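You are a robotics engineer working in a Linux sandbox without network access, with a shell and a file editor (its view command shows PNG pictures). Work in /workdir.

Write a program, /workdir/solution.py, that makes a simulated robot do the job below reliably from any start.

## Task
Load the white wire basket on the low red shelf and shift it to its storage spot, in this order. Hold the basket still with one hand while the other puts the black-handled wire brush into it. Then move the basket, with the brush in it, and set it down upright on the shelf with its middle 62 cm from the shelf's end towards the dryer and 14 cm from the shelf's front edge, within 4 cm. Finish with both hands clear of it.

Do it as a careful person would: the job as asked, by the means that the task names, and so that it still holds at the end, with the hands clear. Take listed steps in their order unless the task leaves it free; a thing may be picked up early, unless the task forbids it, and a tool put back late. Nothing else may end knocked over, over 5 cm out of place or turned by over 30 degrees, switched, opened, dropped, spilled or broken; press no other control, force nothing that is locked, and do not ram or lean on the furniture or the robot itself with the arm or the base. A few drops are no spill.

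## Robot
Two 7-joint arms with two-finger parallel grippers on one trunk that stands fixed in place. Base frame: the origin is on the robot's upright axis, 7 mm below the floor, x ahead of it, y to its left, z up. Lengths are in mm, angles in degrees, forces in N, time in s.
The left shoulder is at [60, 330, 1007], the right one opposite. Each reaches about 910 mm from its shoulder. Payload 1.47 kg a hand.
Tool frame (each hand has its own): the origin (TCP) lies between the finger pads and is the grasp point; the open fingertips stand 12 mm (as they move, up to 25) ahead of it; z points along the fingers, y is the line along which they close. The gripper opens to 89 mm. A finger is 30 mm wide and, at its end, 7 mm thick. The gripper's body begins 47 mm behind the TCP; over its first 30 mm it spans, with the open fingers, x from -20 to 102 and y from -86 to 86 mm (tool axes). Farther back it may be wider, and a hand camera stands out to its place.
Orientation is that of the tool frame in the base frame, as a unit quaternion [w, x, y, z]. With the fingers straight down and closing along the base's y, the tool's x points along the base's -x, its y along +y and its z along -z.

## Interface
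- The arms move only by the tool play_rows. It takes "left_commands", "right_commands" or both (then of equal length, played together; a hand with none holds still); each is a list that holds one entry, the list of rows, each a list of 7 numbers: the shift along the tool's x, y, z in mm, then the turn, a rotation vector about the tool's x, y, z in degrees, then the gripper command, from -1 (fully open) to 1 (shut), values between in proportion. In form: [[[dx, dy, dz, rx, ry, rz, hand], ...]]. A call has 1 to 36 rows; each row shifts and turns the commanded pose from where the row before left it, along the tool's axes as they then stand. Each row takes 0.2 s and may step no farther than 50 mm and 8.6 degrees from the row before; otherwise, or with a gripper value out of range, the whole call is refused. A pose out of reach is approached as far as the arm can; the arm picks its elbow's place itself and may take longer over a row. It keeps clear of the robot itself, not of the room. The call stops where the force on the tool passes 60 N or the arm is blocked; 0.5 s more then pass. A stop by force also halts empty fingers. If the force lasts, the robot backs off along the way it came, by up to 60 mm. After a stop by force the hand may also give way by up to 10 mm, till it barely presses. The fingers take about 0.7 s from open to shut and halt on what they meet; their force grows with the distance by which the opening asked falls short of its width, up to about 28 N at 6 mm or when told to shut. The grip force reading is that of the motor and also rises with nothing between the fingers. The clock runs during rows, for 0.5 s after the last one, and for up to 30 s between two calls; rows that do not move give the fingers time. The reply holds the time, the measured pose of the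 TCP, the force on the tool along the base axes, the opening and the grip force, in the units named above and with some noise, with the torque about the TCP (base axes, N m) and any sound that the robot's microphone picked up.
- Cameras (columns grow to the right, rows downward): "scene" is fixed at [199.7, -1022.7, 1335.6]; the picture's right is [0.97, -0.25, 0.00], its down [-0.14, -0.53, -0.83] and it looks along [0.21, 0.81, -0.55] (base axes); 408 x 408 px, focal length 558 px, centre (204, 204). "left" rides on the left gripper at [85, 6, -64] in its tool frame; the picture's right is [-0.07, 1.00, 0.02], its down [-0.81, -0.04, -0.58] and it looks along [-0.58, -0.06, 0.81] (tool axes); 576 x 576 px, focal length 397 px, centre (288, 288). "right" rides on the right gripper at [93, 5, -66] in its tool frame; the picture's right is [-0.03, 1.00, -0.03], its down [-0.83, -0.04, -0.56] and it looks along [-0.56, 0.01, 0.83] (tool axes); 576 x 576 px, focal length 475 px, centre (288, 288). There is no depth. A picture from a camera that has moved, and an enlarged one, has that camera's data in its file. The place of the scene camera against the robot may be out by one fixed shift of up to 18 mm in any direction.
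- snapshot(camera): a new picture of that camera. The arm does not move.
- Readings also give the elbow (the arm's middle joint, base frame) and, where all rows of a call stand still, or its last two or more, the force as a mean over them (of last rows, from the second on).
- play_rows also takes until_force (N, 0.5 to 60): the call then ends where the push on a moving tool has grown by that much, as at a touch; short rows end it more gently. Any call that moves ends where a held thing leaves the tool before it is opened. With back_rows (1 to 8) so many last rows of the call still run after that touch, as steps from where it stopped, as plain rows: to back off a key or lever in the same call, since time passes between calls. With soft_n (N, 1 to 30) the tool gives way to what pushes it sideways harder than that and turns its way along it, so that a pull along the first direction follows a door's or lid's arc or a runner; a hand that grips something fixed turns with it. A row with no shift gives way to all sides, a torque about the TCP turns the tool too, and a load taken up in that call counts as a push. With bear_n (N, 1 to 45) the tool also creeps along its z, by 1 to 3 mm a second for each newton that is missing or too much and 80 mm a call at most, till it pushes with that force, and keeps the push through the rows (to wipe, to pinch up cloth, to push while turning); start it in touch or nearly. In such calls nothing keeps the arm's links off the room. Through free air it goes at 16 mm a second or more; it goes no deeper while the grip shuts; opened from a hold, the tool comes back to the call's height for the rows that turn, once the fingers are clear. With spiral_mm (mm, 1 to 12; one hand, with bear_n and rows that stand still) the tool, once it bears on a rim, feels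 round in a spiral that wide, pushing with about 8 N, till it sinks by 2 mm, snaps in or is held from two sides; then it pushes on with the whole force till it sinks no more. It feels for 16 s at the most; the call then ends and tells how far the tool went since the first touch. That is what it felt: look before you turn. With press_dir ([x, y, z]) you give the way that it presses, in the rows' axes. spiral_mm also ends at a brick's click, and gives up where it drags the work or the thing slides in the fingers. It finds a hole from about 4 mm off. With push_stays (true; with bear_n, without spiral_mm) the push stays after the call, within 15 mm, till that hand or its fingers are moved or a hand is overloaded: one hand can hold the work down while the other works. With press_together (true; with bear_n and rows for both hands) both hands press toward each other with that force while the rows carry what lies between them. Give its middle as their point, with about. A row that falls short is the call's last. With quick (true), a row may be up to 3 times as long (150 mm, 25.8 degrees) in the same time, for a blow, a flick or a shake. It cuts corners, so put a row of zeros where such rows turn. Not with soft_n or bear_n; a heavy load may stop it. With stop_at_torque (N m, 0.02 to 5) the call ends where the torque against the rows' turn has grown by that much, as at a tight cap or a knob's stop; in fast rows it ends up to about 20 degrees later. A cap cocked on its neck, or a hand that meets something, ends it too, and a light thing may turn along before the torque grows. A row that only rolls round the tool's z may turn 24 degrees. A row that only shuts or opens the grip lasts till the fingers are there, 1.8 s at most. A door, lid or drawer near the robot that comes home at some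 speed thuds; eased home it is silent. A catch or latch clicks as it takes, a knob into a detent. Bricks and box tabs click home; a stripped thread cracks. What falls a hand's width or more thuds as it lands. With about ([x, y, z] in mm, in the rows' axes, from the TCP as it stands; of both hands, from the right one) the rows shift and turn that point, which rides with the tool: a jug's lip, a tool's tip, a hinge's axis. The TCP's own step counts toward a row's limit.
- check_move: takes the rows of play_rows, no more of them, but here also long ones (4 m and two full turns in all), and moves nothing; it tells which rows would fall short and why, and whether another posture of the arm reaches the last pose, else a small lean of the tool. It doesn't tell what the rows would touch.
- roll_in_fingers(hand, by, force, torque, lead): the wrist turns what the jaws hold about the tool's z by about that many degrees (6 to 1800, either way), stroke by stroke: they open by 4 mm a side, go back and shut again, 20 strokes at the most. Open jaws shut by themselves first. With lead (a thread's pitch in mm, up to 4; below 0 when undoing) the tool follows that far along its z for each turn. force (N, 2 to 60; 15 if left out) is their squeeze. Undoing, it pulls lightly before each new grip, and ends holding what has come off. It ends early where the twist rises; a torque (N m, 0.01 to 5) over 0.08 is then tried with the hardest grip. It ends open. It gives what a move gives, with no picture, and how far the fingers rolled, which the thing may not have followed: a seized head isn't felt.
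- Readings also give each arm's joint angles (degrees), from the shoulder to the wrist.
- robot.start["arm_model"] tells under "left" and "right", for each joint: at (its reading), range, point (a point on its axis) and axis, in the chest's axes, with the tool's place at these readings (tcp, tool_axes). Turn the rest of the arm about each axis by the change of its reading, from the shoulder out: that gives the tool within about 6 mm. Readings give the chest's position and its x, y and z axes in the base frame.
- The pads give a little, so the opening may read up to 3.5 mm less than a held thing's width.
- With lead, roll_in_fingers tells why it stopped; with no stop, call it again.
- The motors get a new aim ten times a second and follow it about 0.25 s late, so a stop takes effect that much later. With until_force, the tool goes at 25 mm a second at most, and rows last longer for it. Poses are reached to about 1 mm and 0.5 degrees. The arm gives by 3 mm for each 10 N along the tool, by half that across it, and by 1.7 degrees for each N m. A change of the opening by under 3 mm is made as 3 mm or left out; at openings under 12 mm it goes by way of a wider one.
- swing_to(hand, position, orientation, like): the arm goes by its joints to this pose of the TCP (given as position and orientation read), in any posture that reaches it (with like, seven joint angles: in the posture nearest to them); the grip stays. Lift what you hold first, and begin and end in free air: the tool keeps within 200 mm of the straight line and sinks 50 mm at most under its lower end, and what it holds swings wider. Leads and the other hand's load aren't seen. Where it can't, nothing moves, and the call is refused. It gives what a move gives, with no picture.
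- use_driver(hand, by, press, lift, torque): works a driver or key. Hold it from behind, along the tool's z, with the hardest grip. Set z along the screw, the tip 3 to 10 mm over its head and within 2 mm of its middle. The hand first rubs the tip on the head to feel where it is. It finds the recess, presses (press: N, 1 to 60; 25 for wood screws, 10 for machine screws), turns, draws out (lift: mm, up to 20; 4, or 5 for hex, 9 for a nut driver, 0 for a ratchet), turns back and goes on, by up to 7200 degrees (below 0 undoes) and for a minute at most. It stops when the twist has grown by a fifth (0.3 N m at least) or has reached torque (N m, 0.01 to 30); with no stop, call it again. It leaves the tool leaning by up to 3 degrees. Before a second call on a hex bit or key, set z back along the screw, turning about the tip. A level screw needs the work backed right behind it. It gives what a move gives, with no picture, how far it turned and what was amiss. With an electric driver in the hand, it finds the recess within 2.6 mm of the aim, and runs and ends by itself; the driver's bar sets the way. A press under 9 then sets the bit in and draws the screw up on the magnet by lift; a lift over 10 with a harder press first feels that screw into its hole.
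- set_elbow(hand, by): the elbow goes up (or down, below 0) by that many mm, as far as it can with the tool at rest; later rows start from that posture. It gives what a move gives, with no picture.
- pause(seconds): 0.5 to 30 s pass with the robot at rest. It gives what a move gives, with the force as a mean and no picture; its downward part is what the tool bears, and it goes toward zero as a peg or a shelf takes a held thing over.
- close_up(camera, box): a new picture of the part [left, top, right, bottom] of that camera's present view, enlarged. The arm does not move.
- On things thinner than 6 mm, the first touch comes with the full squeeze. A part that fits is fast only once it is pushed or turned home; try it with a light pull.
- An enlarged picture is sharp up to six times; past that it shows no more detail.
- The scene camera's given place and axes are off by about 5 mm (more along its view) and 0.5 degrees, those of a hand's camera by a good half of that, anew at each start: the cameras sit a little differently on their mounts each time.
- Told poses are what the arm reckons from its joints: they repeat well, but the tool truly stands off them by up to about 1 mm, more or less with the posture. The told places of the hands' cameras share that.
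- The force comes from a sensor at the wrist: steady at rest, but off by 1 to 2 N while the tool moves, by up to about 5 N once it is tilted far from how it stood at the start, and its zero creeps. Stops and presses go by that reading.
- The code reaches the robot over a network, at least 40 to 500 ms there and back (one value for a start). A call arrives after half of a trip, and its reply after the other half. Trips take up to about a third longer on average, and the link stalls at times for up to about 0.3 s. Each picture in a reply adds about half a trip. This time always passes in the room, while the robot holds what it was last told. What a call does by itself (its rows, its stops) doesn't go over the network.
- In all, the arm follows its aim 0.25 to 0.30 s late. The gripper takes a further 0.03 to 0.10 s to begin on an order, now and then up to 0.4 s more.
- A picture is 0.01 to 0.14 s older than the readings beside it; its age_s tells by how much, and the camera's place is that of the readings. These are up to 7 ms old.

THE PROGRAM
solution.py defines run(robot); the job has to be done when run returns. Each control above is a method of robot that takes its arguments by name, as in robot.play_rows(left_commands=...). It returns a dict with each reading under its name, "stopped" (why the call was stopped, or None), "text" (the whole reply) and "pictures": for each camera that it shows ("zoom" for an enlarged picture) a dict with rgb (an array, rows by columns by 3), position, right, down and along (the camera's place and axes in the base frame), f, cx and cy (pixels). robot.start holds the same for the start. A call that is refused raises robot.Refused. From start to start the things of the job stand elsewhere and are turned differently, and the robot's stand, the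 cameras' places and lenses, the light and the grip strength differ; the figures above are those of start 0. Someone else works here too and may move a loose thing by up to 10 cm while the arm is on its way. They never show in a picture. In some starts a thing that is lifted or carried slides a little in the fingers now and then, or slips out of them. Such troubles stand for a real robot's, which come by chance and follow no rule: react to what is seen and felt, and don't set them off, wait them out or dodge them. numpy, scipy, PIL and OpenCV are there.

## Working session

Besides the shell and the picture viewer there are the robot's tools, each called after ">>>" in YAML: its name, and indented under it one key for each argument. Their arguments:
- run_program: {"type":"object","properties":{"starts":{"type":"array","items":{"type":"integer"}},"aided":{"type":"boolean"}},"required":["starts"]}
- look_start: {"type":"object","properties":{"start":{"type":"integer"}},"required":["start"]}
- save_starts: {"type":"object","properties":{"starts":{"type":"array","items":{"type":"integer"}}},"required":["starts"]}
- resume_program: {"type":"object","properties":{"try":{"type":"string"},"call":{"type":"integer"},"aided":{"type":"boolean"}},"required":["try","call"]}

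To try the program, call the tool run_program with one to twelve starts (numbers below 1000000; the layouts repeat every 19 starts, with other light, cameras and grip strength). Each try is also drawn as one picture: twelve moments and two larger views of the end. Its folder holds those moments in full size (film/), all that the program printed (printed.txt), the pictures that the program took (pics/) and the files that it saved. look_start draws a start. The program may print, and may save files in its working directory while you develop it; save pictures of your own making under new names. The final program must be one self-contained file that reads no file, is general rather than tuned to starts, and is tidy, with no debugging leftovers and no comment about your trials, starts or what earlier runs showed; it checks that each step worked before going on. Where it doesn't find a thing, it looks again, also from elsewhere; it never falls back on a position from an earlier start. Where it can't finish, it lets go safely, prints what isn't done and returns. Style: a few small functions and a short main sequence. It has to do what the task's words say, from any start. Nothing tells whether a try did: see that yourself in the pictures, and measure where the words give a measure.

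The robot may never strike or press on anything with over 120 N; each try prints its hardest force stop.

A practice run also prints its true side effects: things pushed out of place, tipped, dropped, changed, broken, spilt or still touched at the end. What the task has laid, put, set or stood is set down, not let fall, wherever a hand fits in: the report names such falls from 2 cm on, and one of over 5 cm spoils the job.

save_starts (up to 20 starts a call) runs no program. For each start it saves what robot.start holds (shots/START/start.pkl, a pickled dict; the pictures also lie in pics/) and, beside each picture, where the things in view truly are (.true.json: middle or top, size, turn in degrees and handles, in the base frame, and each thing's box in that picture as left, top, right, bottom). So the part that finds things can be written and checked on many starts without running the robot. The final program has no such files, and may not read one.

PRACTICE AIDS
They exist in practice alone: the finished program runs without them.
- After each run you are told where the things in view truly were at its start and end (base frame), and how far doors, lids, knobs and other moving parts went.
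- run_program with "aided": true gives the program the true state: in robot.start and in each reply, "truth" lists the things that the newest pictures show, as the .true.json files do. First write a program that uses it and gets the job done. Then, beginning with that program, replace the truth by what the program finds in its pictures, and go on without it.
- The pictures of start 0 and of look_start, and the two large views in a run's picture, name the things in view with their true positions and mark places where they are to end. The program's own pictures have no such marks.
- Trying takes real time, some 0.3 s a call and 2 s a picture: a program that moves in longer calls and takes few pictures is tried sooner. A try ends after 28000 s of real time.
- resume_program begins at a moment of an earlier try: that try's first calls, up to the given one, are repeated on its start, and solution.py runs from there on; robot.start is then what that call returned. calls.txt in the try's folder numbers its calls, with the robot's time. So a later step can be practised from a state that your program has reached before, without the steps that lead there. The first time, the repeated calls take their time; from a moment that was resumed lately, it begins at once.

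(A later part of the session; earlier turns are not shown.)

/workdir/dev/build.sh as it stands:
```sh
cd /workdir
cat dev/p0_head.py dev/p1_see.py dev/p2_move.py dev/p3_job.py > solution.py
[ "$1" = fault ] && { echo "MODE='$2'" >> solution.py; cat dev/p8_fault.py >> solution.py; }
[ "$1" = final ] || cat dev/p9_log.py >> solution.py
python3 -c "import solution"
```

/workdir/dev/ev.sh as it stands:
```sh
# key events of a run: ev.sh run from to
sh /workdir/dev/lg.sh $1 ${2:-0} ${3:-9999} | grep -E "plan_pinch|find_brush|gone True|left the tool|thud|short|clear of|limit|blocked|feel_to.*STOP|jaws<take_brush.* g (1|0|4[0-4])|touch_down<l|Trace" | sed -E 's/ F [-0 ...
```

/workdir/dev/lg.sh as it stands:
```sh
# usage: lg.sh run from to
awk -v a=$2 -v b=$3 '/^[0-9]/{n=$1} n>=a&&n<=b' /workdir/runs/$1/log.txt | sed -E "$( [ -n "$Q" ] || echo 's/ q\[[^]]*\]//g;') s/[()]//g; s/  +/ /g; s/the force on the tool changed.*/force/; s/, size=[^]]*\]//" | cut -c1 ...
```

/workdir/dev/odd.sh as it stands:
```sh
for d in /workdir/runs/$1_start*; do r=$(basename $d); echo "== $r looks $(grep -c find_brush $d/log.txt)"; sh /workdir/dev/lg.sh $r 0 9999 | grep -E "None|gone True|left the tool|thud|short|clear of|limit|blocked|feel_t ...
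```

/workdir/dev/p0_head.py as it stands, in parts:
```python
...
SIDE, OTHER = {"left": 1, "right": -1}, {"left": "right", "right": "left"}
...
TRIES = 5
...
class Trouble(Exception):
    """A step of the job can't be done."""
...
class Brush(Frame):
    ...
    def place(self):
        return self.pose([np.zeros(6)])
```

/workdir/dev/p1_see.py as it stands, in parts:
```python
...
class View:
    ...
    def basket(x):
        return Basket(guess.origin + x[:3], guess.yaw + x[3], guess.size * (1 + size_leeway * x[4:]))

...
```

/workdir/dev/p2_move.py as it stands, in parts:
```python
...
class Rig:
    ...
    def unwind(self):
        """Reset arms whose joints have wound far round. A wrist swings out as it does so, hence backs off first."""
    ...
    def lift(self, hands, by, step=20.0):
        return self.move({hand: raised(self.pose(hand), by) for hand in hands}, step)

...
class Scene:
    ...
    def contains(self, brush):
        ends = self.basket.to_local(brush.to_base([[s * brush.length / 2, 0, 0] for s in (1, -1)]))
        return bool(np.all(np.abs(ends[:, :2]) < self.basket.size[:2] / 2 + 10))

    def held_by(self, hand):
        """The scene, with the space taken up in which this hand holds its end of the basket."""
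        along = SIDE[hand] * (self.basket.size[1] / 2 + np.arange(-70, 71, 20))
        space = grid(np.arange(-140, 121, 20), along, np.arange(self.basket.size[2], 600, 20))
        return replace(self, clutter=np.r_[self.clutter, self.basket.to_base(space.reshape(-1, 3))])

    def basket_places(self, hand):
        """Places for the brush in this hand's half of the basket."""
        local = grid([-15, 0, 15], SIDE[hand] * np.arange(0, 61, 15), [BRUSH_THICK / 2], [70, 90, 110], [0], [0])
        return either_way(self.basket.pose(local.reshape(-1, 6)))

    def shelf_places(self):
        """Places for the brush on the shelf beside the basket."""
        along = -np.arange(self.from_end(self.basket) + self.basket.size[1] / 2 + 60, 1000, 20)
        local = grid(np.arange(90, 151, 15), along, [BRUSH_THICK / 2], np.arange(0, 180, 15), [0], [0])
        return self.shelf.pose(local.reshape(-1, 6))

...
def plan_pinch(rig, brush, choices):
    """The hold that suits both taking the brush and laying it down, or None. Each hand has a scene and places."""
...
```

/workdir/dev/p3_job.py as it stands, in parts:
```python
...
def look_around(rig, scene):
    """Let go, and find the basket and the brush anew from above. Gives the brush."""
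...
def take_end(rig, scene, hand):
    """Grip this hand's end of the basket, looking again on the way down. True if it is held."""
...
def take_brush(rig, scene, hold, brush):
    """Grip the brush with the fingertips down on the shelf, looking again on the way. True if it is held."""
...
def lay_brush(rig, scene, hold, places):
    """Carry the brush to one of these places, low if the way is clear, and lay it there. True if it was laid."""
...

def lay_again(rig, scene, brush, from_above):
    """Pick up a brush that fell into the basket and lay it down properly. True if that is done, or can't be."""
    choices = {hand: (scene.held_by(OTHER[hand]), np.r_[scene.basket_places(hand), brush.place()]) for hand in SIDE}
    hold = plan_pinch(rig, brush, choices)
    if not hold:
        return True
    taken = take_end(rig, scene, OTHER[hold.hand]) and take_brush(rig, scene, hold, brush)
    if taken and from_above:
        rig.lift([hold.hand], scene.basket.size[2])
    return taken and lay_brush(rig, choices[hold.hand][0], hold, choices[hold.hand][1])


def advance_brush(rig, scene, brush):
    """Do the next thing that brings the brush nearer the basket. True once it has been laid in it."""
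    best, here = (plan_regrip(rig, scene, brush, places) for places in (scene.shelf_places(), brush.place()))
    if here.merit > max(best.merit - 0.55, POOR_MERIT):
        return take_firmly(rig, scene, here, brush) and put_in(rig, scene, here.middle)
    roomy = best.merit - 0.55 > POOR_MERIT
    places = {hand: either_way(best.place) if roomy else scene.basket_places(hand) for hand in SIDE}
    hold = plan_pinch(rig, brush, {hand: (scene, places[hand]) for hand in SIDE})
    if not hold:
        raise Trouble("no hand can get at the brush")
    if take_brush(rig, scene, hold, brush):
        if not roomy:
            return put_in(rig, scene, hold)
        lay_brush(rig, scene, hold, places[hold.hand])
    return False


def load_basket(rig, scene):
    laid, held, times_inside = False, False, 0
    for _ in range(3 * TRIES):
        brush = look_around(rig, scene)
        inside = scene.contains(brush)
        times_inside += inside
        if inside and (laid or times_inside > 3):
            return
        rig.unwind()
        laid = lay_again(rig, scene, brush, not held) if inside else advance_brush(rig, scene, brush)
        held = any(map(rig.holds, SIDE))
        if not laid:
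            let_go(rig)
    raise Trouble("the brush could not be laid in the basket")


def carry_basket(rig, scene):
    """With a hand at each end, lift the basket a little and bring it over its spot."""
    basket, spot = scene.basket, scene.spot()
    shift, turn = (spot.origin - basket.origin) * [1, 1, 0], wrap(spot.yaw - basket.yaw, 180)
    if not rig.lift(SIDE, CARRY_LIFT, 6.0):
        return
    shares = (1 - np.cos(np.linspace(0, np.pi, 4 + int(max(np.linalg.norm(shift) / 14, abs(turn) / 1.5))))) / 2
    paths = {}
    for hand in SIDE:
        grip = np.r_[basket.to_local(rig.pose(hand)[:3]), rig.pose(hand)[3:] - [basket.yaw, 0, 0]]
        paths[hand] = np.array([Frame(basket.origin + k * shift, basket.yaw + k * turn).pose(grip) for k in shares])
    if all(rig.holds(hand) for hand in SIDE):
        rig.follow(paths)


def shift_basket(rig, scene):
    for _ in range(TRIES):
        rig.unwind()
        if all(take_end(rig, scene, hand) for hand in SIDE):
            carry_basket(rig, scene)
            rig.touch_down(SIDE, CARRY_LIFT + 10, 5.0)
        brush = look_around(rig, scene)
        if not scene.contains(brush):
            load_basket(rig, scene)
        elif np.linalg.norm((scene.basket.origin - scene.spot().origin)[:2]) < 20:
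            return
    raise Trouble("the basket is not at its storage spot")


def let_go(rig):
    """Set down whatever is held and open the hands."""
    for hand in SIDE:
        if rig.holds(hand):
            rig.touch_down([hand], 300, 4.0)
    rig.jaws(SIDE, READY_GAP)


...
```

```bash
cd /workdir && sh dev/odd.sh 037; for s in 7 10 12; do echo "#### $s"; sh dev/ev.sh 037_start$s; done
```

```text
== 037_start10 looks 4
59 t122.8 jaws<travel |r 470 -114 736 a -82 0 -15 g 0.0 thud, thud
FAULT None drop at -235
60 t124.1 touch_down<let_go |l 524 303 623 a -6 -1 15 g 14.4 STOP row 3 left hand: force
 find_brush None
 find_brush None
 find_brush None
== 037_start12 looks 5
86 t168.9 jaws<travel |r 493 54 757 a -80 0 -15 g 23.5 thud
FAULT None drop at -55
88 t170.8 touch_down<let_go |l 532 296 643 a -10 -1 15 g 14.3 STOP row 1 left hand: force
== 037_start16 looks 5
FAULT None drop at -104
82 t172.0 lay_brush<lay_again |l 524 306 627 a 97 -16 -0 g 0.0 STOP row 5 left hand: the held thing left the tool; th
83 t173.5 touch_down<let_go |r 603 114 633 a 27 2 41 g 14.3 STOP row 4 right hand: force
 plan_pinch None
== 037_start17 looks 5
FAULT None drop at -238
59 t128.3 touch_down<let_go |l 578 314 623 a -8 -1 15 g 14.5 STOP row 2 left hand: force
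== 037_start6 looks 5
79 t173.3 jaws<travel |l 596 116 742 a 106 0 -15 g 23.7 thud
FAULT None drop at -101
== 037_start7 looks 3
58 t121.4 jaws<travel |r 482 -122 728 a -76 0 -15 g 23.5 thud
FAULT None drop at -247
60 t123.8 touch_down<let_go |l 544 306 614 a -6 -1 15 g 14.4 STOP row 3 left hand: force
 find_brush None
 plan_pinch None
#### 7
 find_brush Brush[ 444.3, -349.3, 468.2], yaw=-75.26, length=181.75, side=1
33 t70.7 jaws<take_brush |l 424 -268 490 a 105 -0 -27 g 18.0
44 t93.8 jaws<take_brush |r 444 -342 489 a -75 -0 -15 g 17.5
58 t121.4 jaws<travel |r 482 -122 728 a -76 0 -15 g 23.5 thud
60 t123.8 touch_down<let_go |l 544 306 614 a -6 -1 15 g 14.4 STOP row 3 left hand: force
 find_brush None
 find_brush Brush[490.5, -64.1, 468.2], yaw=-174.10, length=178.82, side=1
 plan_pinch None
#### 10
 find_brush Brush[ 440.8, -331.1, 476.8], yaw=-89.08, length=180.79, side=1
33 t71.8 jaws<take_brush |l 440 -246 492 a 90 -0 -27 g 18.0
44 t95.6 jaws<take_brush |r 440 -325 490 a -89 -0 -15 g 18.0
59 t122.8 jaws<travel |r 470 -114 736 a -82 0 -15 g 0.0 thud, thud
60 t124.1 touch_down<let_go |l 524 303 623 a -6 -1 15 g 14.4 STOP row 3 left hand: force
 find_brush None
 find_brush None
 find_brush None
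#### 12
 find_brush Brush[ 449.2, -164.7, 497.2], yaw=-166.98, length=171.74, side=1
 plan_pinch 'right', [-12. , 0. , 20.5, 180. , 16. , 0. ]
38 t72.4 touch_down<lay_brush |r 456 -317 512 a 101 16 0 g 20.0 STOP row 11 right hand: force
 find_brush Brush[ 454.8, -333.1, 497.2], yaw=-79.14, length=180.55, side=1
60 t119.1 jaws<take_brush |l 439 -250 510 a 101 0 -27 g 18.1
71 t141.3 jaws<take_brush |r 454 -326 508 a -79 0 -15 g 17.6
86 t168.9 jaws<travel |r 493 54 757 a -80 0 -15 g 23.5 thud
88 t170.8 touch_down<let_go |l 532 296 643 a -10 -1 15 g 14.3 STOP row 1 left hand: force
 find_brush Brush[496.3, 50.6, 497.2], yaw=-81.87, length=186.14, side=1
 plan_pinch 'right', [-12. , 0. , 12.5, 180. , 0. , 0. ]
117 t228.3 jaws<take_brush |r 494 62 512 a 98 -0 -0 g 18.1
120 t233.6 touch_down<lay_brush |r 497 88 512 a 80 0 -0 g 18.1 STOP row 11 right hand: force
 find_brush Brush[496. , 93.8, 497.2], yaw=-99.70, length=187.52, side=1
 find_brush Brush[ 510.7, -248.4, 497.2], yaw=-94.54, length=186.34, side=1
```

View /workdir/runs/037_start7/film.png

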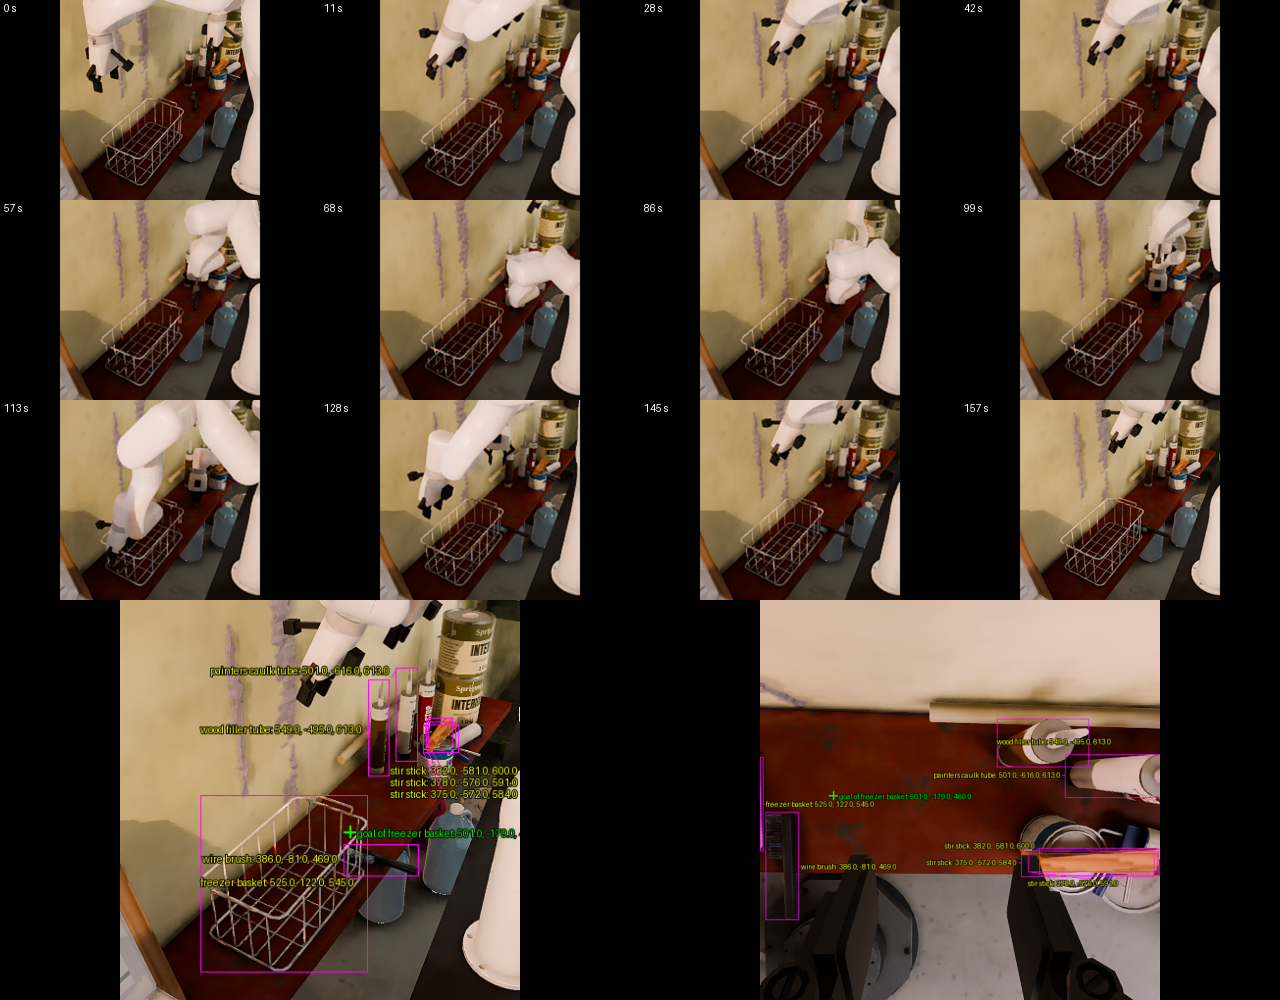

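```bash
cd /workdir && Q=1 sh dev/lg.sh 037_start16 50 100 | grep -v "fit_brush\|raise_elbows" | cut -c1-190
```

```text
50 t106.2 jaws<let_go |l 529 161 746 a 93 0 -15 F 0.0 -0.4 0.1 g 49.6 q[15 26 2 125 30 27 83] |r 573 -219 839 a -95 0 -27 F 0.7 -0.3 0.8 g 50.0 q[-13 20 18 119 32 43 75]
51 t107.7 rise_to<stand_back |l 529 161 838 a 93 0 -15 F 0.3 0.2 0.4 g 49.6 q[17 13 -1 125 23 39 91]
52 t109.4 rise_to<travel |l 528 161 958 a 93 0 -15 F 0.4 -0.1 0.3 g 49.6 q[17 3 -2 117 17 57 98]
53 t113.5 travel<travel |l 526 266 959 a 7 -0 25 F 0.0 -0.3 -0.2 g 49.6 q[16 -13 -7 141 -17 29 29]
55 t116.2 rise_to<travel |r 574 -219 958 a -95 -0 -27 F 0.7 -0.5 0.8 g 50.0 q[-14 9 17 112 29 59 83]
56 t120.9 travel<travel |r 569 -112 959 a 7 -0 25 F 0.2 -0.6 -0.1 g 50.0 q[0 3 25 124 -18 31 31]
58 snap left #12 look<look_around
59 snap right #13 look<look_around
 fit_basket Basket[519. , 273.6, 481.9], yaw=27.18, 0.94
 find_brush Brush[546.2, 217.3, 487.7], yaw=-101.55, length=182.79, side=1
 plan_pinch 'left', [-12. , 0. , 20.5, 180. , -16. , 0. ]
60 t128.7 jaws<take_end |r 570 -112 958 a 7 -0 25 F 0.3 -1.0 0.0 g 50.0 q[0 3 25 124 -18 31 31]
61 t131.1 travel<travel |r 604 110 838 a 27 0 40 F 0.1 -1.5 0.3 g 50.0 q[27 38 10 98 -71 11 73]
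63 t134.3 take_end<lay_again |r 605 110 704 a 27 0 40 F 0.7 -1.2 0.2 g 50.0 q[35 56 -1 85 -102 4 108]
64 snap right #14 look<take_end
 fit_basket Basket[516.1, 276.4, 484.6], yaw=27.25, 0.69
65 t136.3 take_end<lay_again |r 601 111 682 a 27 0 40 F 0.2 -1.2 -0.1 g 50.0 q[34 59 0 82 -107 5 113]
66 t139.8 feel_to<take_end |r 602 112 634 a 27 -0 40 F 0.3 -1.1 0.2 g 50.0 q[33 67 4 76 -115 8 119]
67 snap right #15 look<take_end
 fit_basket Basket[515.7, 276.6, 486.2], yaw=27.21, 0.8
68 t141.4 jaws<take_end |r 602 112 634 a 27 0 40 F 0.1 -1.8 0.1 g 15.0 q[33 67 4 76 -116 8 120]
69 t142.8 jaws<take_brush |l 526 266 959 a 7 -0 25 F 0.0 -0.2 0.2 g 45.6 q[16 -13 -7 141 -17 29 29]
70 t146.7 travel<travel |l 549 229 843 a 78 -16 0 F -0.2 -0.3 0.0 g 45.6 q[15 8 -3 136 1 20 89]
72 t150.1 take_brush<lay_again |l 549 228 688 a 79 -16 0 F -0.3 -0.1 0.0 g 45.6 q[13 34 -0 133 5 -3 87]
73 t155.8 feel_to<take_brush |l 548 228 563 a 78 -16 0 F -0.4 -0.3 0.2 g 45.6 q[11 57 1 122 5 -15 85]
74 snap left #16 look<take_brush
 brush_is_gone False
75 t158.3 feel_to<take_brush |l 549 230 523 a 78 -16 0 F -0.1 -0.3 0.1 g 45.6 q[11 65 2 116 5 -17 84]
76 t160.1 touch_down<take_brush |l 549 229 516 a 78 -16 0 F -0.2 -0.2 0.1 g 45.6 q[11 66 2 115 5 -17 84] STOP row 6 left hand: force
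77 t161.2 lift<take_brush |l 549 229 518 a 78 -16 0 F 0.0 -0.1 0.2 g 45.6 q[11 66 2 115 5 -17 84]
78 t162.4 jaws<take_brush |l 550 230 518 a 79 -16 -0 F -0.4 -0.1 1.1 g 20.1 q[10 66 2 115 5 -17 84]
79 t164.9 lift<lay_again |l 548 230 665 a 78 -16 -0 F -0.6 0.1 -2.8 g 20.1 q[12 38 1 132 8 -6 83]
80 t166.4 rise_to<travel |l 548 230 748 a 79 -16 -0 F 0.1 0.5 -1.3 g 18.0 q[16 23 -3 136 8 5 84]
81 t170.3 travel<travel |l 524 306 745 a 97 -16 -0 F 0.1 -0.1 -0.8 g 18.0 q[20 20 -13 143 15 2 90]
82 t172.0 lay_brush<lay_again |l 524 306 627 a 97 -16 -0 F 0.1 0.0 0.1 g 0.0 q[7 44 0 135 17 -15 88] STOP row 5 left hand: the held thing left the tool; th
83 t173.5 touch_down<let_go |r 603 114 633 a 27 2 41 F 0.9 -1.2 -0.2 g 14.3 q[31 68 6 75 -120 7 123] STOP row 4 right hand: force
84 t174.7 jaws<let_go |l 524 306 627 a 97 -16 -0 F 0.1 -0.2 0.2 g 49.6 q[7 44 0 135 17 -14 88] |r 602 112 633 a 27 1 41 F 0.7 -0.8 0.5 g 49.6 q[32 67 5 76 -120 8 122]
85 t177.4 rise_to<stand_back |l 524 305 838 a 97 -16 -0 F 0.0 -0.3 -0.2 g 49.6 q[38 4 -34 143 -2 18 103] |r 602 113 838 a 27 1 41 F 0.7 -1.0 0.0 g 49.6 q[28 38 9 98 -73 9 75]
86 t179.2 rise_to<travel |r 602 113 958 a 28 1 41 F 0.3 -1.0 -0.1 g 49.6 q[17 27 25 101 -51 20 51]
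87 t181.6 travel<travel |r 569 -112 958 a 6 0 25 F 0.1 -0.6 0.0 g 49.6 q[-3 3 28 124 -17 31 32]
89 t184.2 rise_to<travel |l 523 305 958 a 97 -16 -0 F 0.0 0.0 0.4 g 49.6 q[36 -12 -31 135 -15 41 112]
90 t188.4 travel<travel |l 527 265 958 a 6 -0 25 F -0.1 0.1 0.4 g 49.6 q[46 -16 -36 140 -30 32 38]
92 snap left #17 look<look_around
93 snap right #18 look<look_around
 fit_basket Basket[518.5, 278.1, 482.1], yaw=27.41, 0.92
 find_brush Brush[548.2, 323.1, 487.7], yaw=-70.45, length=181.63, side=1
 plan_pinch None
94 t194.8 travel<travel |r 569 -112 958 a 7 0 25 F 0.2 -0.6 -0.3 g 49.6 q[-3 3 28 124 -18 30 31]
96 t196.8 travel<travel |l 526 265 958 a 6 0 25 F -0.1 0.1 0.3 g 49.6 q[45 -16 -35 140 -31 32 39]
98 snap left #19 look<look_around
99 snap right #20 look<look_around
 fit_basket Basket[518.5, 278.6, 481.9], yaw=27.42, 0.92
 find_brush Brush[548.2, 323.7, 487.7], yaw=-70.22, length=180.98, side=1
100 t202.5 jaws<take_end |l 526 265 958 a 6 0 25 F 0.2 0.0 0.4 g 49.6 q[45 -16 -35 140 -31 32 39]
```

View /workdir/runs/037_start16/film.png

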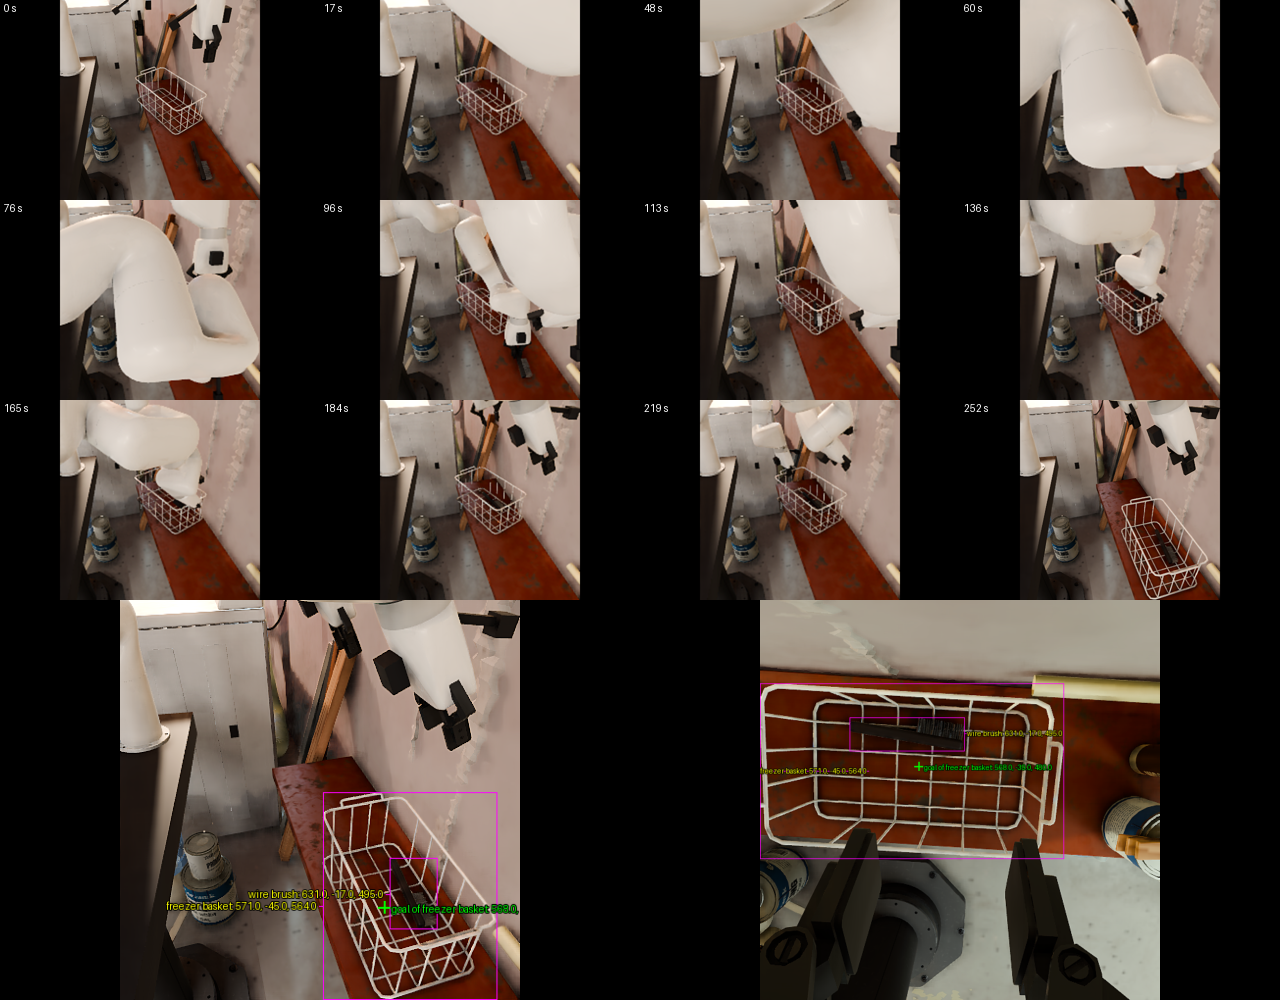

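```bash
cd /workdir && python3 - <<'EOF'
p='dev/p3_job.py'; s=open(p).read()
a=s.index('def lay_again('); b=s.index('def advance_brush(')
s=s[:a]+'''def lay_again(rig, scene, hold, brush, from_above):
    """Pick up a brush that fell into the basket and lay it down properly. True if it was laid."""
    if not (take_end(rig, scene, OTHER[hold.hand]) and take_brush(rig, scene, hold, brush)):
        return False
    if from_above:
        rig.lift([hold.hand], scene.basket.size[2])
    return lay_brush(rig, scene.held_by(OTHER[hold.hand]), hold, scene.places_anew(hold.hand, brush))


'''+s[b:]
a=s.index('def load_basket('); b=s.index('def carry_basket(')
s=s[:a]+'''def load_basket(rig, scene):
    """Look and act in turn, till the brush has been laid in the basket and is seen there."""
    laid, held, retakes = False, False, 0
    for _ in range(3 * TRIES):
        brush = look_around(rig, scene)
        rig.unwind()
        if not scene.contains(brush):
            laid = advance_brush(rig, scene, brush)
        elif laid:
            return
        else:
            choices = {hand: (scene.held_by(OTHER[hand]), scene.places_anew(hand, brush)) for hand in SIDE}
            hold, retakes = plan_pinch(rig, brush, choices), retakes + 1
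            if not hold or retakes > 3:
                print("The brush fell into the basket and could not be laid down anew.")
                return
            laid = lay_again(rig, scene, hold, brush, from_above=not held)
        held = any(map(rig.holds, SIDE))
        if not laid:
            let_go(rig)
    raise Trouble("the brush could not be laid in the basket")


'''+s[b:]
s=s.replace('''def shift_basket(rig, scene):
    for _ in range(TRIES):
        rig.unwind()
''','''def shift_basket(rig, scene):
    """Carry the basket and look, till it is seen at its spot with the brush in it."""
    for _ in range(TRIES):
        rig.unwind()
''')
open(p,'w').write(s)
p='dev/p2_move.py'; s=open(p).read()
s=s.replace('''    def shelf_places(self):''','''    def places_anew(self, hand, brush):
        """Places for a brush that is in the basket already: it may also go back to where it lay."""
        return np.r_[self.basket_places(hand), brush.place()]

    def shelf_places(self):''')
open(p,'w').write(s)
EOF
sh dev/build.sh; python3 -c "print([(s,s%19) for s in range(100,119)])"
```

```text
[(100, 5), (101, 6), (102, 7), (103, 8), (104, 9), (105, 10), (106, 11), (107, 12), (108, 13), (109, 14), (110, 15), (111, 16), (112, 17), (113, 18), (114, 0), (115, 1), (116, 2), (117, 3), (118, 4)]
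```

>>> run_program:
  starts: [101,103,107,109,113,116,117,114,115,110,108,104]

```text
start 101: the program ran to its end; ended at 246 s after 131 calls; force stops 0; side effects: none; picture: runs/038_start101/film.png
truly, at the start (base frame, mm): wire brush middle [655.0, -206.0, 480.0], turned 52.0 degrees; freezer basket middle [612.0, 215.0, 555.0], turned 175.0 degrees; interior paint can middle [599.0, -860.0, 759.0], turned -100.0 degrees; fire stop tube middle [665.0, -584.0, 614.0], turned -127.0 degrees; stir stick middle [523.0, -498.0, 607.0], turned 6.0 degrees; stir stick middle [519.0, -494.0, 597.0], turned 1.0 degrees; interior paint can middle [599.0, -860.0, 567.0], turned -125.0 degrees; stir stick middle [515.0, -490.0, 591.0], turned -3.0 degrees; painters caulk tube middle [630.0, -493.0, 614.0], turned -104.0 degrees; paint can bail middle [661.0, -902.0, 586.0], turned to -0.0 degrees (shut 0.0, open 236.0); used caulk cartridge middle [510.0, -724.0, 496.0], turned -14.0 degrees; caulking gun middle [480.0, -660.0, 500.0], turned -14.0 degrees; caulking gun trigger middle [463.0, -612.0, 500.0], turned to -0.0 degrees (shut 0.0, open 20.0); enamel paint can middle [518.0, -470.0, 530.0], turned -80.0 degrees; wood filler tube middle [652.0, -398.0, 614.0], turned -105.0 degrees
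truly, at the end (base frame, mm): wire brush middle [579.0, -83.0, 486.0], turned 110.0 degrees; freezer basket middle [587.0, -91.0, 555.0], turned -180.0 degrees; low red shelf top [595.0, -305.0, 471.0], turned 0.0 degrees; wood filler tube middle [652.0, -398.0, 614.0], turned -105.0 degrees
truly, parts that move: paint can bail turns from 0 (shut) to 236 (open) degrees: -0 at the start, -0 to -0 on the way, -0 at the end; caulking gun trigger turns from 0 (shut) to 20 (open) degrees: -0 at the start, -0 to -0 on the way, -0 at the end
Done: the basket stands at its storage spot with the brush in it.

start 103: the program ran to its end; ended at 267 s after 137 calls; force stops 0; side effects: none; picture: runs/038_start103/film.png
truly, at the start (base frame, mm): wire brush middle [539.0, -74.0, 485.0], turned -172.0 degrees; freezer basket middle [499.0, 345.0, 561.0], turned -2.0 degrees; low red shelf top [552.0, -281.0, 476.0], turned 3.0 degrees; wood filler tube middle [616.0, -342.0, 627.0], turned -81.0 degrees
truly, at the end (base frame, mm): wire brush middle [556.0, -64.0, 491.0], turned -86.0 degrees; freezer basket middle [541.0, -62.0, 561.0], turned 3.0 degrees; low red shelf top [552.0, -281.0, 476.0], turned 3.0 degrees; wood filler tube middle [616.0, -342.0, 627.0], turned -81.0 degrees
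truly, parts that move: caulking gun trigger turns from 0 (shut) to 20 (open) degrees: -0 at the start, -0 to -0 on the way, -0 at the end
Done: the basket stands at its storage spot with the brush in it.

start 107: the program ran to its end; ended at 252 s after 133 calls; force stops 0; side effects: none; picture: runs/038_start107/film.png
truly, at the start (base frame, mm): wire brush middle [445.0, -179.0, 489.0], turned -167.0 degrees; freezer basket middle [498.0, 103.0, 564.0], turned 170.0 degrees; low red shelf top [496.0, -415.0, 480.0], turned -4.0 degrees; wood filler tube middle [564.0, -534.0, 614.0], turned -60.0 degrees
truly, at the end (base frame, mm): wire brush middle [523.0, -225.0, 495.0], turned -76.0 degrees; freezer basket middle [515.0, -197.0, 564.0], turned 176.0 degrees
truly, parts that move: caulking gun trigger turns from 0 (shut) to 20 (open) degrees: -0 at the start, -0 to -0 on the way, -0 at the end
Done: the basket stands at its storage spot with the brush in it.

start 109: the program ran to its end; ended at 643 s after 314 calls; force stops 0; side effects: none; picture: runs/038_start109/film.png
truly, at the start (base frame, mm): wire brush middle [283.0, -515.0, 478.0], turned 106.0 degrees; freezer basket middle [616.0, -209.0, 553.0], turned -37.0 degrees; low red shelf top [227.0, -634.0, 469.0], turned -41.0 degrees; stir stick middle [45.0, -731.0, 605.0], turned -36.0 degrees; wood filler tube middle [211.0, -786.0, 613.0], turned -89.0 degrees; stir stick middle [44.0, -725.0, 595.0], turned -40.0 degrees; stir stick middle [44.0, -719.0, 589.0], turned -44.0 degrees; painters caulk tube middle [152.0, -842.0, 613.0], turned -177.0 degrees; enamel paint can middle [60.0, -707.0, 528.0], turned -121.0 degrees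; fire stop tube middle [25.0, -888.0, 613.0], turned -150.0 degrees
truly, at the end (base frame, mm): wire brush middle [384.0, -386.0, 478.0], turned 110.0 degrees; freezer basket middle [616.0, -209.0, 553.0], turned -37.0 degrees; low red shelf top [227.0, -634.0, 469.0], turned -41.0 degrees
Not done: the brush could not be laid in the basket

start 113: the program ran to its end; ended at 239 s after 134 calls; force stops 0; side effects: none; picture: runs/038_start113/film.png
truly, at the start (base frame, mm): wire brush middle [508.0, -302.0, 476.0], turned -1.0 degrees; freezer basket middle [519.0, 34.0, 552.0], turned -13.0 degrees; low red shelf top [557.0, -385.0, 467.0], turned 1.0 degrees; stir stick middle [486.0, -579.0, 606.0], turned 6.0 degrees; stir stick middle [482.0, -575.0, 597.0], turned 2.0 degrees; stir stick middle [478.0, -571.0, 591.0], turned -2.0 degrees; enamel paint can middle [482.0, -551.0, 528.0], turned -79.0 degrees; caulking gun trigger middle [428.0, -694.0, 496.0], turned to -0.0 degrees (shut 0.0, open 20.0); interior paint can middle [566.0, -940.0, 755.0], turned -99.0 degrees; caulking gun middle [445.0, -741.0, 496.0], turned -13.0 degrees; fire stop tube middle [615.0, -706.0, 623.0], turned -104.0 degrees; painters caulk tube middle [637.0, -581.0, 623.0], turned -127.0 degrees; used caulk cartridge middle [475.0, -805.0, 492.0], turned -13.0 degrees; wood filler tube middle [600.0, -456.0, 623.0], turned -71.0 degrees
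truly, at the end (base frame, mm): wire brush middle [567.0, -194.0, 482.0], turned -69.0 degrees; freezer basket middle [558.0, -163.0, 552.0], turned 1.0 degrees; low red shelf top [557.0, -385.0, 467.0], turned 1.0 degrees; wood filler tube middle [600.0, -456.0, 623.0], turned -71.0 degrees
truly, parts that move: caulking gun trigger turns from 0 (shut) to 20 (open) degrees: -0 at the start, -0 to -0 on the way, -0 at the end
Done: the basket stands at its storage spot with the brush in it.

start 116: the program ran to its end; ended at 378 s after 194 calls; force stops 0; side effects: none; picture: runs/038_start116/film.png
truly, at the start (base frame, mm): wire brush middle [528.0, -324.0, 473.0], turned 134.0 degrees; freezer basket middle [526.0, 39.0, 549.0], turned 166.0 degrees; low red shelf top [563.0, -360.0, 464.0], turned 3.0 degrees
truly, at the end (base frame, mm): wire brush middle [595.0, -180.0, 479.0], turned 70.0 degrees; freezer basket middle [554.0, -128.0, 549.0], turned -177.0 degrees; low red shelf top [563.0, -360.0, 464.0], turned 3.0 degrees; wood filler tube middle [631.0, -451.0, 608.0], turned -51.0 degrees
Done: the basket stands at its storage spot with the brush in it.

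start 117: the program ran to its end; ended at 283 s after 131 calls; force stops 0; side effects: none; picture: runs/038_start117/film.png
truly, at the start (base frame, mm): wire brush middle [530.0, -63.0, 480.0], turned -1.0 degrees; freezer basket middle [523.0, 271.0, 556.0], turned 180.0 degrees; low red shelf top [611.0, -270.0, 471.0], turned 4.0 degrees
truly, at the end (base frame, mm): wire brush middle [610.0, -56.0, 486.0], turned -87.0 degrees; freezer basket middle [597.0, -60.0, 556.0], turned -176.0 degrees; low red shelf top [611.0, -270.0, 471.0], turned 4.0 degrees; wood filler tube middle [706.0, -358.0, 625.0], turned -121.0 degrees
truly, parts that move: caulking gun trigger turns from 0 (shut) to 20 (open) degrees: -0 at the start, -0 to -0 on the way, -0 at the end
Done: the basket stands at its storage spot with the brush in it.

start 114: the program ran to its end; ended at 236 s after 129 calls; force stops 0; side effects: none; picture: runs/038_start114/film.png
truly, at the start (base frame, mm): wire brush middle [474.0, -263.0, 486.0], turned 79.0 degrees; freezer basket middle [483.0, 119.0, 562.0], turned -170.0 degrees; low red shelf top [500.0, -369.0, 477.0], turned -3.0 degrees; wood filler tube middle [547.0, -462.0, 621.0], turned -49.0 degrees
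truly, at the end (base frame, mm): wire brush middle [486.0, -169.0, 492.0], turned 107.0 degrees; freezer basket middle [513.0, -145.0, 562.0], turned 177.0 degrees; wood filler tube middle [547.0, -462.0, 621.0], turned -49.0 degrees
truly, parts that move: caulking gun trigger turns from 0 (shut) to 20 (open) degrees: -0 at the start, -0 to -0 on the way, -0 at the end
Done: the basket stands at its storage spot with the brush in it.

start 115: the program ran to its end; ended at 274 s after 136 calls; force stops 0; side effects: none; picture: runs/038_start115/film.png
truly, at the start (base frame, mm): wire brush middle [477.0, -400.0, 475.0], turned -21.0 degrees; freezer basket middle [532.0, 64.0, 550.0], turned -28.0 degrees; low red shelf top [506.0, -419.0, 466.0], turned -5.0 degrees; stir stick middle [415.0, -604.0, 604.0], turned 0.0 degrees; stir stick middle [411.0, -600.0, 595.0], turned -4.0 degrees; stir stick middle [408.0, -595.0, 588.0], turned -8.0 degrees; fire stop tube middle [505.0, -686.0, 620.0], turned -78.0 degrees; enamel paint can middle [413.0, -576.0, 526.0], turned -85.0 degrees; caulking gun trigger middle [345.0, -712.0, 495.0], turned to -0.0 degrees (shut 0.0, open 20.0); wood filler tube middle [532.0, -506.0, 620.0], turned -119.0 degrees; painters caulk tube middle [572.0, -615.0, 620.0], turned -61.0 degrees; caulking gun middle [357.0, -761.0, 495.0], turned -19.0 degrees; used caulk cartridge middle [381.0, -828.0, 491.0], turned -19.0 degrees
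truly, at the end (base frame, mm): wire brush middle [538.0, -226.0, 481.0], turned -76.0 degrees; freezer basket middle [528.0, -200.0, 550.0], turned -5.0 degrees; low red shelf top [506.0, -419.0, 466.0], turned -5.0 degrees; wood filler tube middle [532.0, -506.0, 620.0], turned -119.0 degrees
truly, parts that move: caulking gun trigger turns from 0 (shut) to 20 (open) degrees: -0 at the start, -0 to -0 on the way, -0 at the end
Done: the basket stands at its storage spot with the brush in it.

start 110: the program ran to its end; ended at 241 s after 130 calls; force stops 0; side effects: none; picture: runs/038_start110/film.png
truly, at the start (base frame, mm): wire brush middle [523.0, -204.0, 489.0], turned 180.0 degrees; freezer basket middle [548.0, 187.0, 565.0], turned 171.0 degrees; low red shelf top [510.0, -340.0, 480.0], turned -2.0 degrees; wood filler tube middle [592.0, -460.0, 616.0], turned -92.0 degrees
truly, at the end (base frame, mm): wire brush middle [521.0, -138.0, 495.0], turned 68.0 degrees; freezer basket middle [520.0, -122.0, 565.0], turned 178.0 degrees; low red shelf top [510.0, -340.0, 480.0], turned -2.0 degrees
Done: the basket stands at its storage spot with the brush in it.

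start 108: the program ran to its end; ended at 268 s after 133 calls; force stops 0; side effects: none; picture: runs/038_start108/film.png
truly, at the start (base frame, mm): wire brush middle [468.0, -227.0, 475.0], turned 3.0 degrees; freezer basket middle [514.0, 153.0, 551.0], turned -4.0 degrees; low red shelf top [522.0, -418.0, 466.0], turned -5.0 degrees
truly, at the end (base frame, mm): wire brush middle [554.0, -224.0, 481.0], turned -74.0 degrees; freezer basket middle [543.0, -194.0, 551.0], turned -5.0 degrees; low red shelf top [522.0, -418.0, 466.0], turned -5.0 degrees; wood filler tube middle [581.0, -507.0, 621.0], turned -113.0 degrees
truly, parts that move: caulking gun trigger turns from 0 (shut) to 20 (open) degrees: -0 at the start, -0 to -0 on the way, -0 at the end
Done: the basket stands at its storage spot with the brush in it.

start 104: the program ran to its end; ended at 277 s after 132 calls; force stops 0; side effects: none; picture: runs/038_start104/film.png
truly, at the start (base frame, mm): wire brush middle [432.0, -273.0, 470.0], turned -175.0 degrees; freezer basket middle [487.0, 226.0, 546.0], turned -164.0 degrees; low red shelf top [491.0, -349.0, 461.0], turned -2.0 degrees; wood filler tube middle [511.0, -452.0, 600.0], turned -62.0 degrees
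truly, at the end (base frame, mm): wire brush middle [510.0, -178.0, 476.0], turned -111.0 degrees; freezer basket middle [502.0, -127.0, 546.0], turned 178.0 degrees; low red shelf top [491.0, -349.0, 461.0], turned -2.0 degrees; wood filler tube middle [511.0, -452.0, 600.0], turned -62.0 degrees
truly, parts that move: caulking gun trigger turns from 0 (shut) to 20 (open) degrees: -0 at the start, -0 to -0 on the way, -0 at the end
Done: the basket stands at its storage spot with the brush in it.
```

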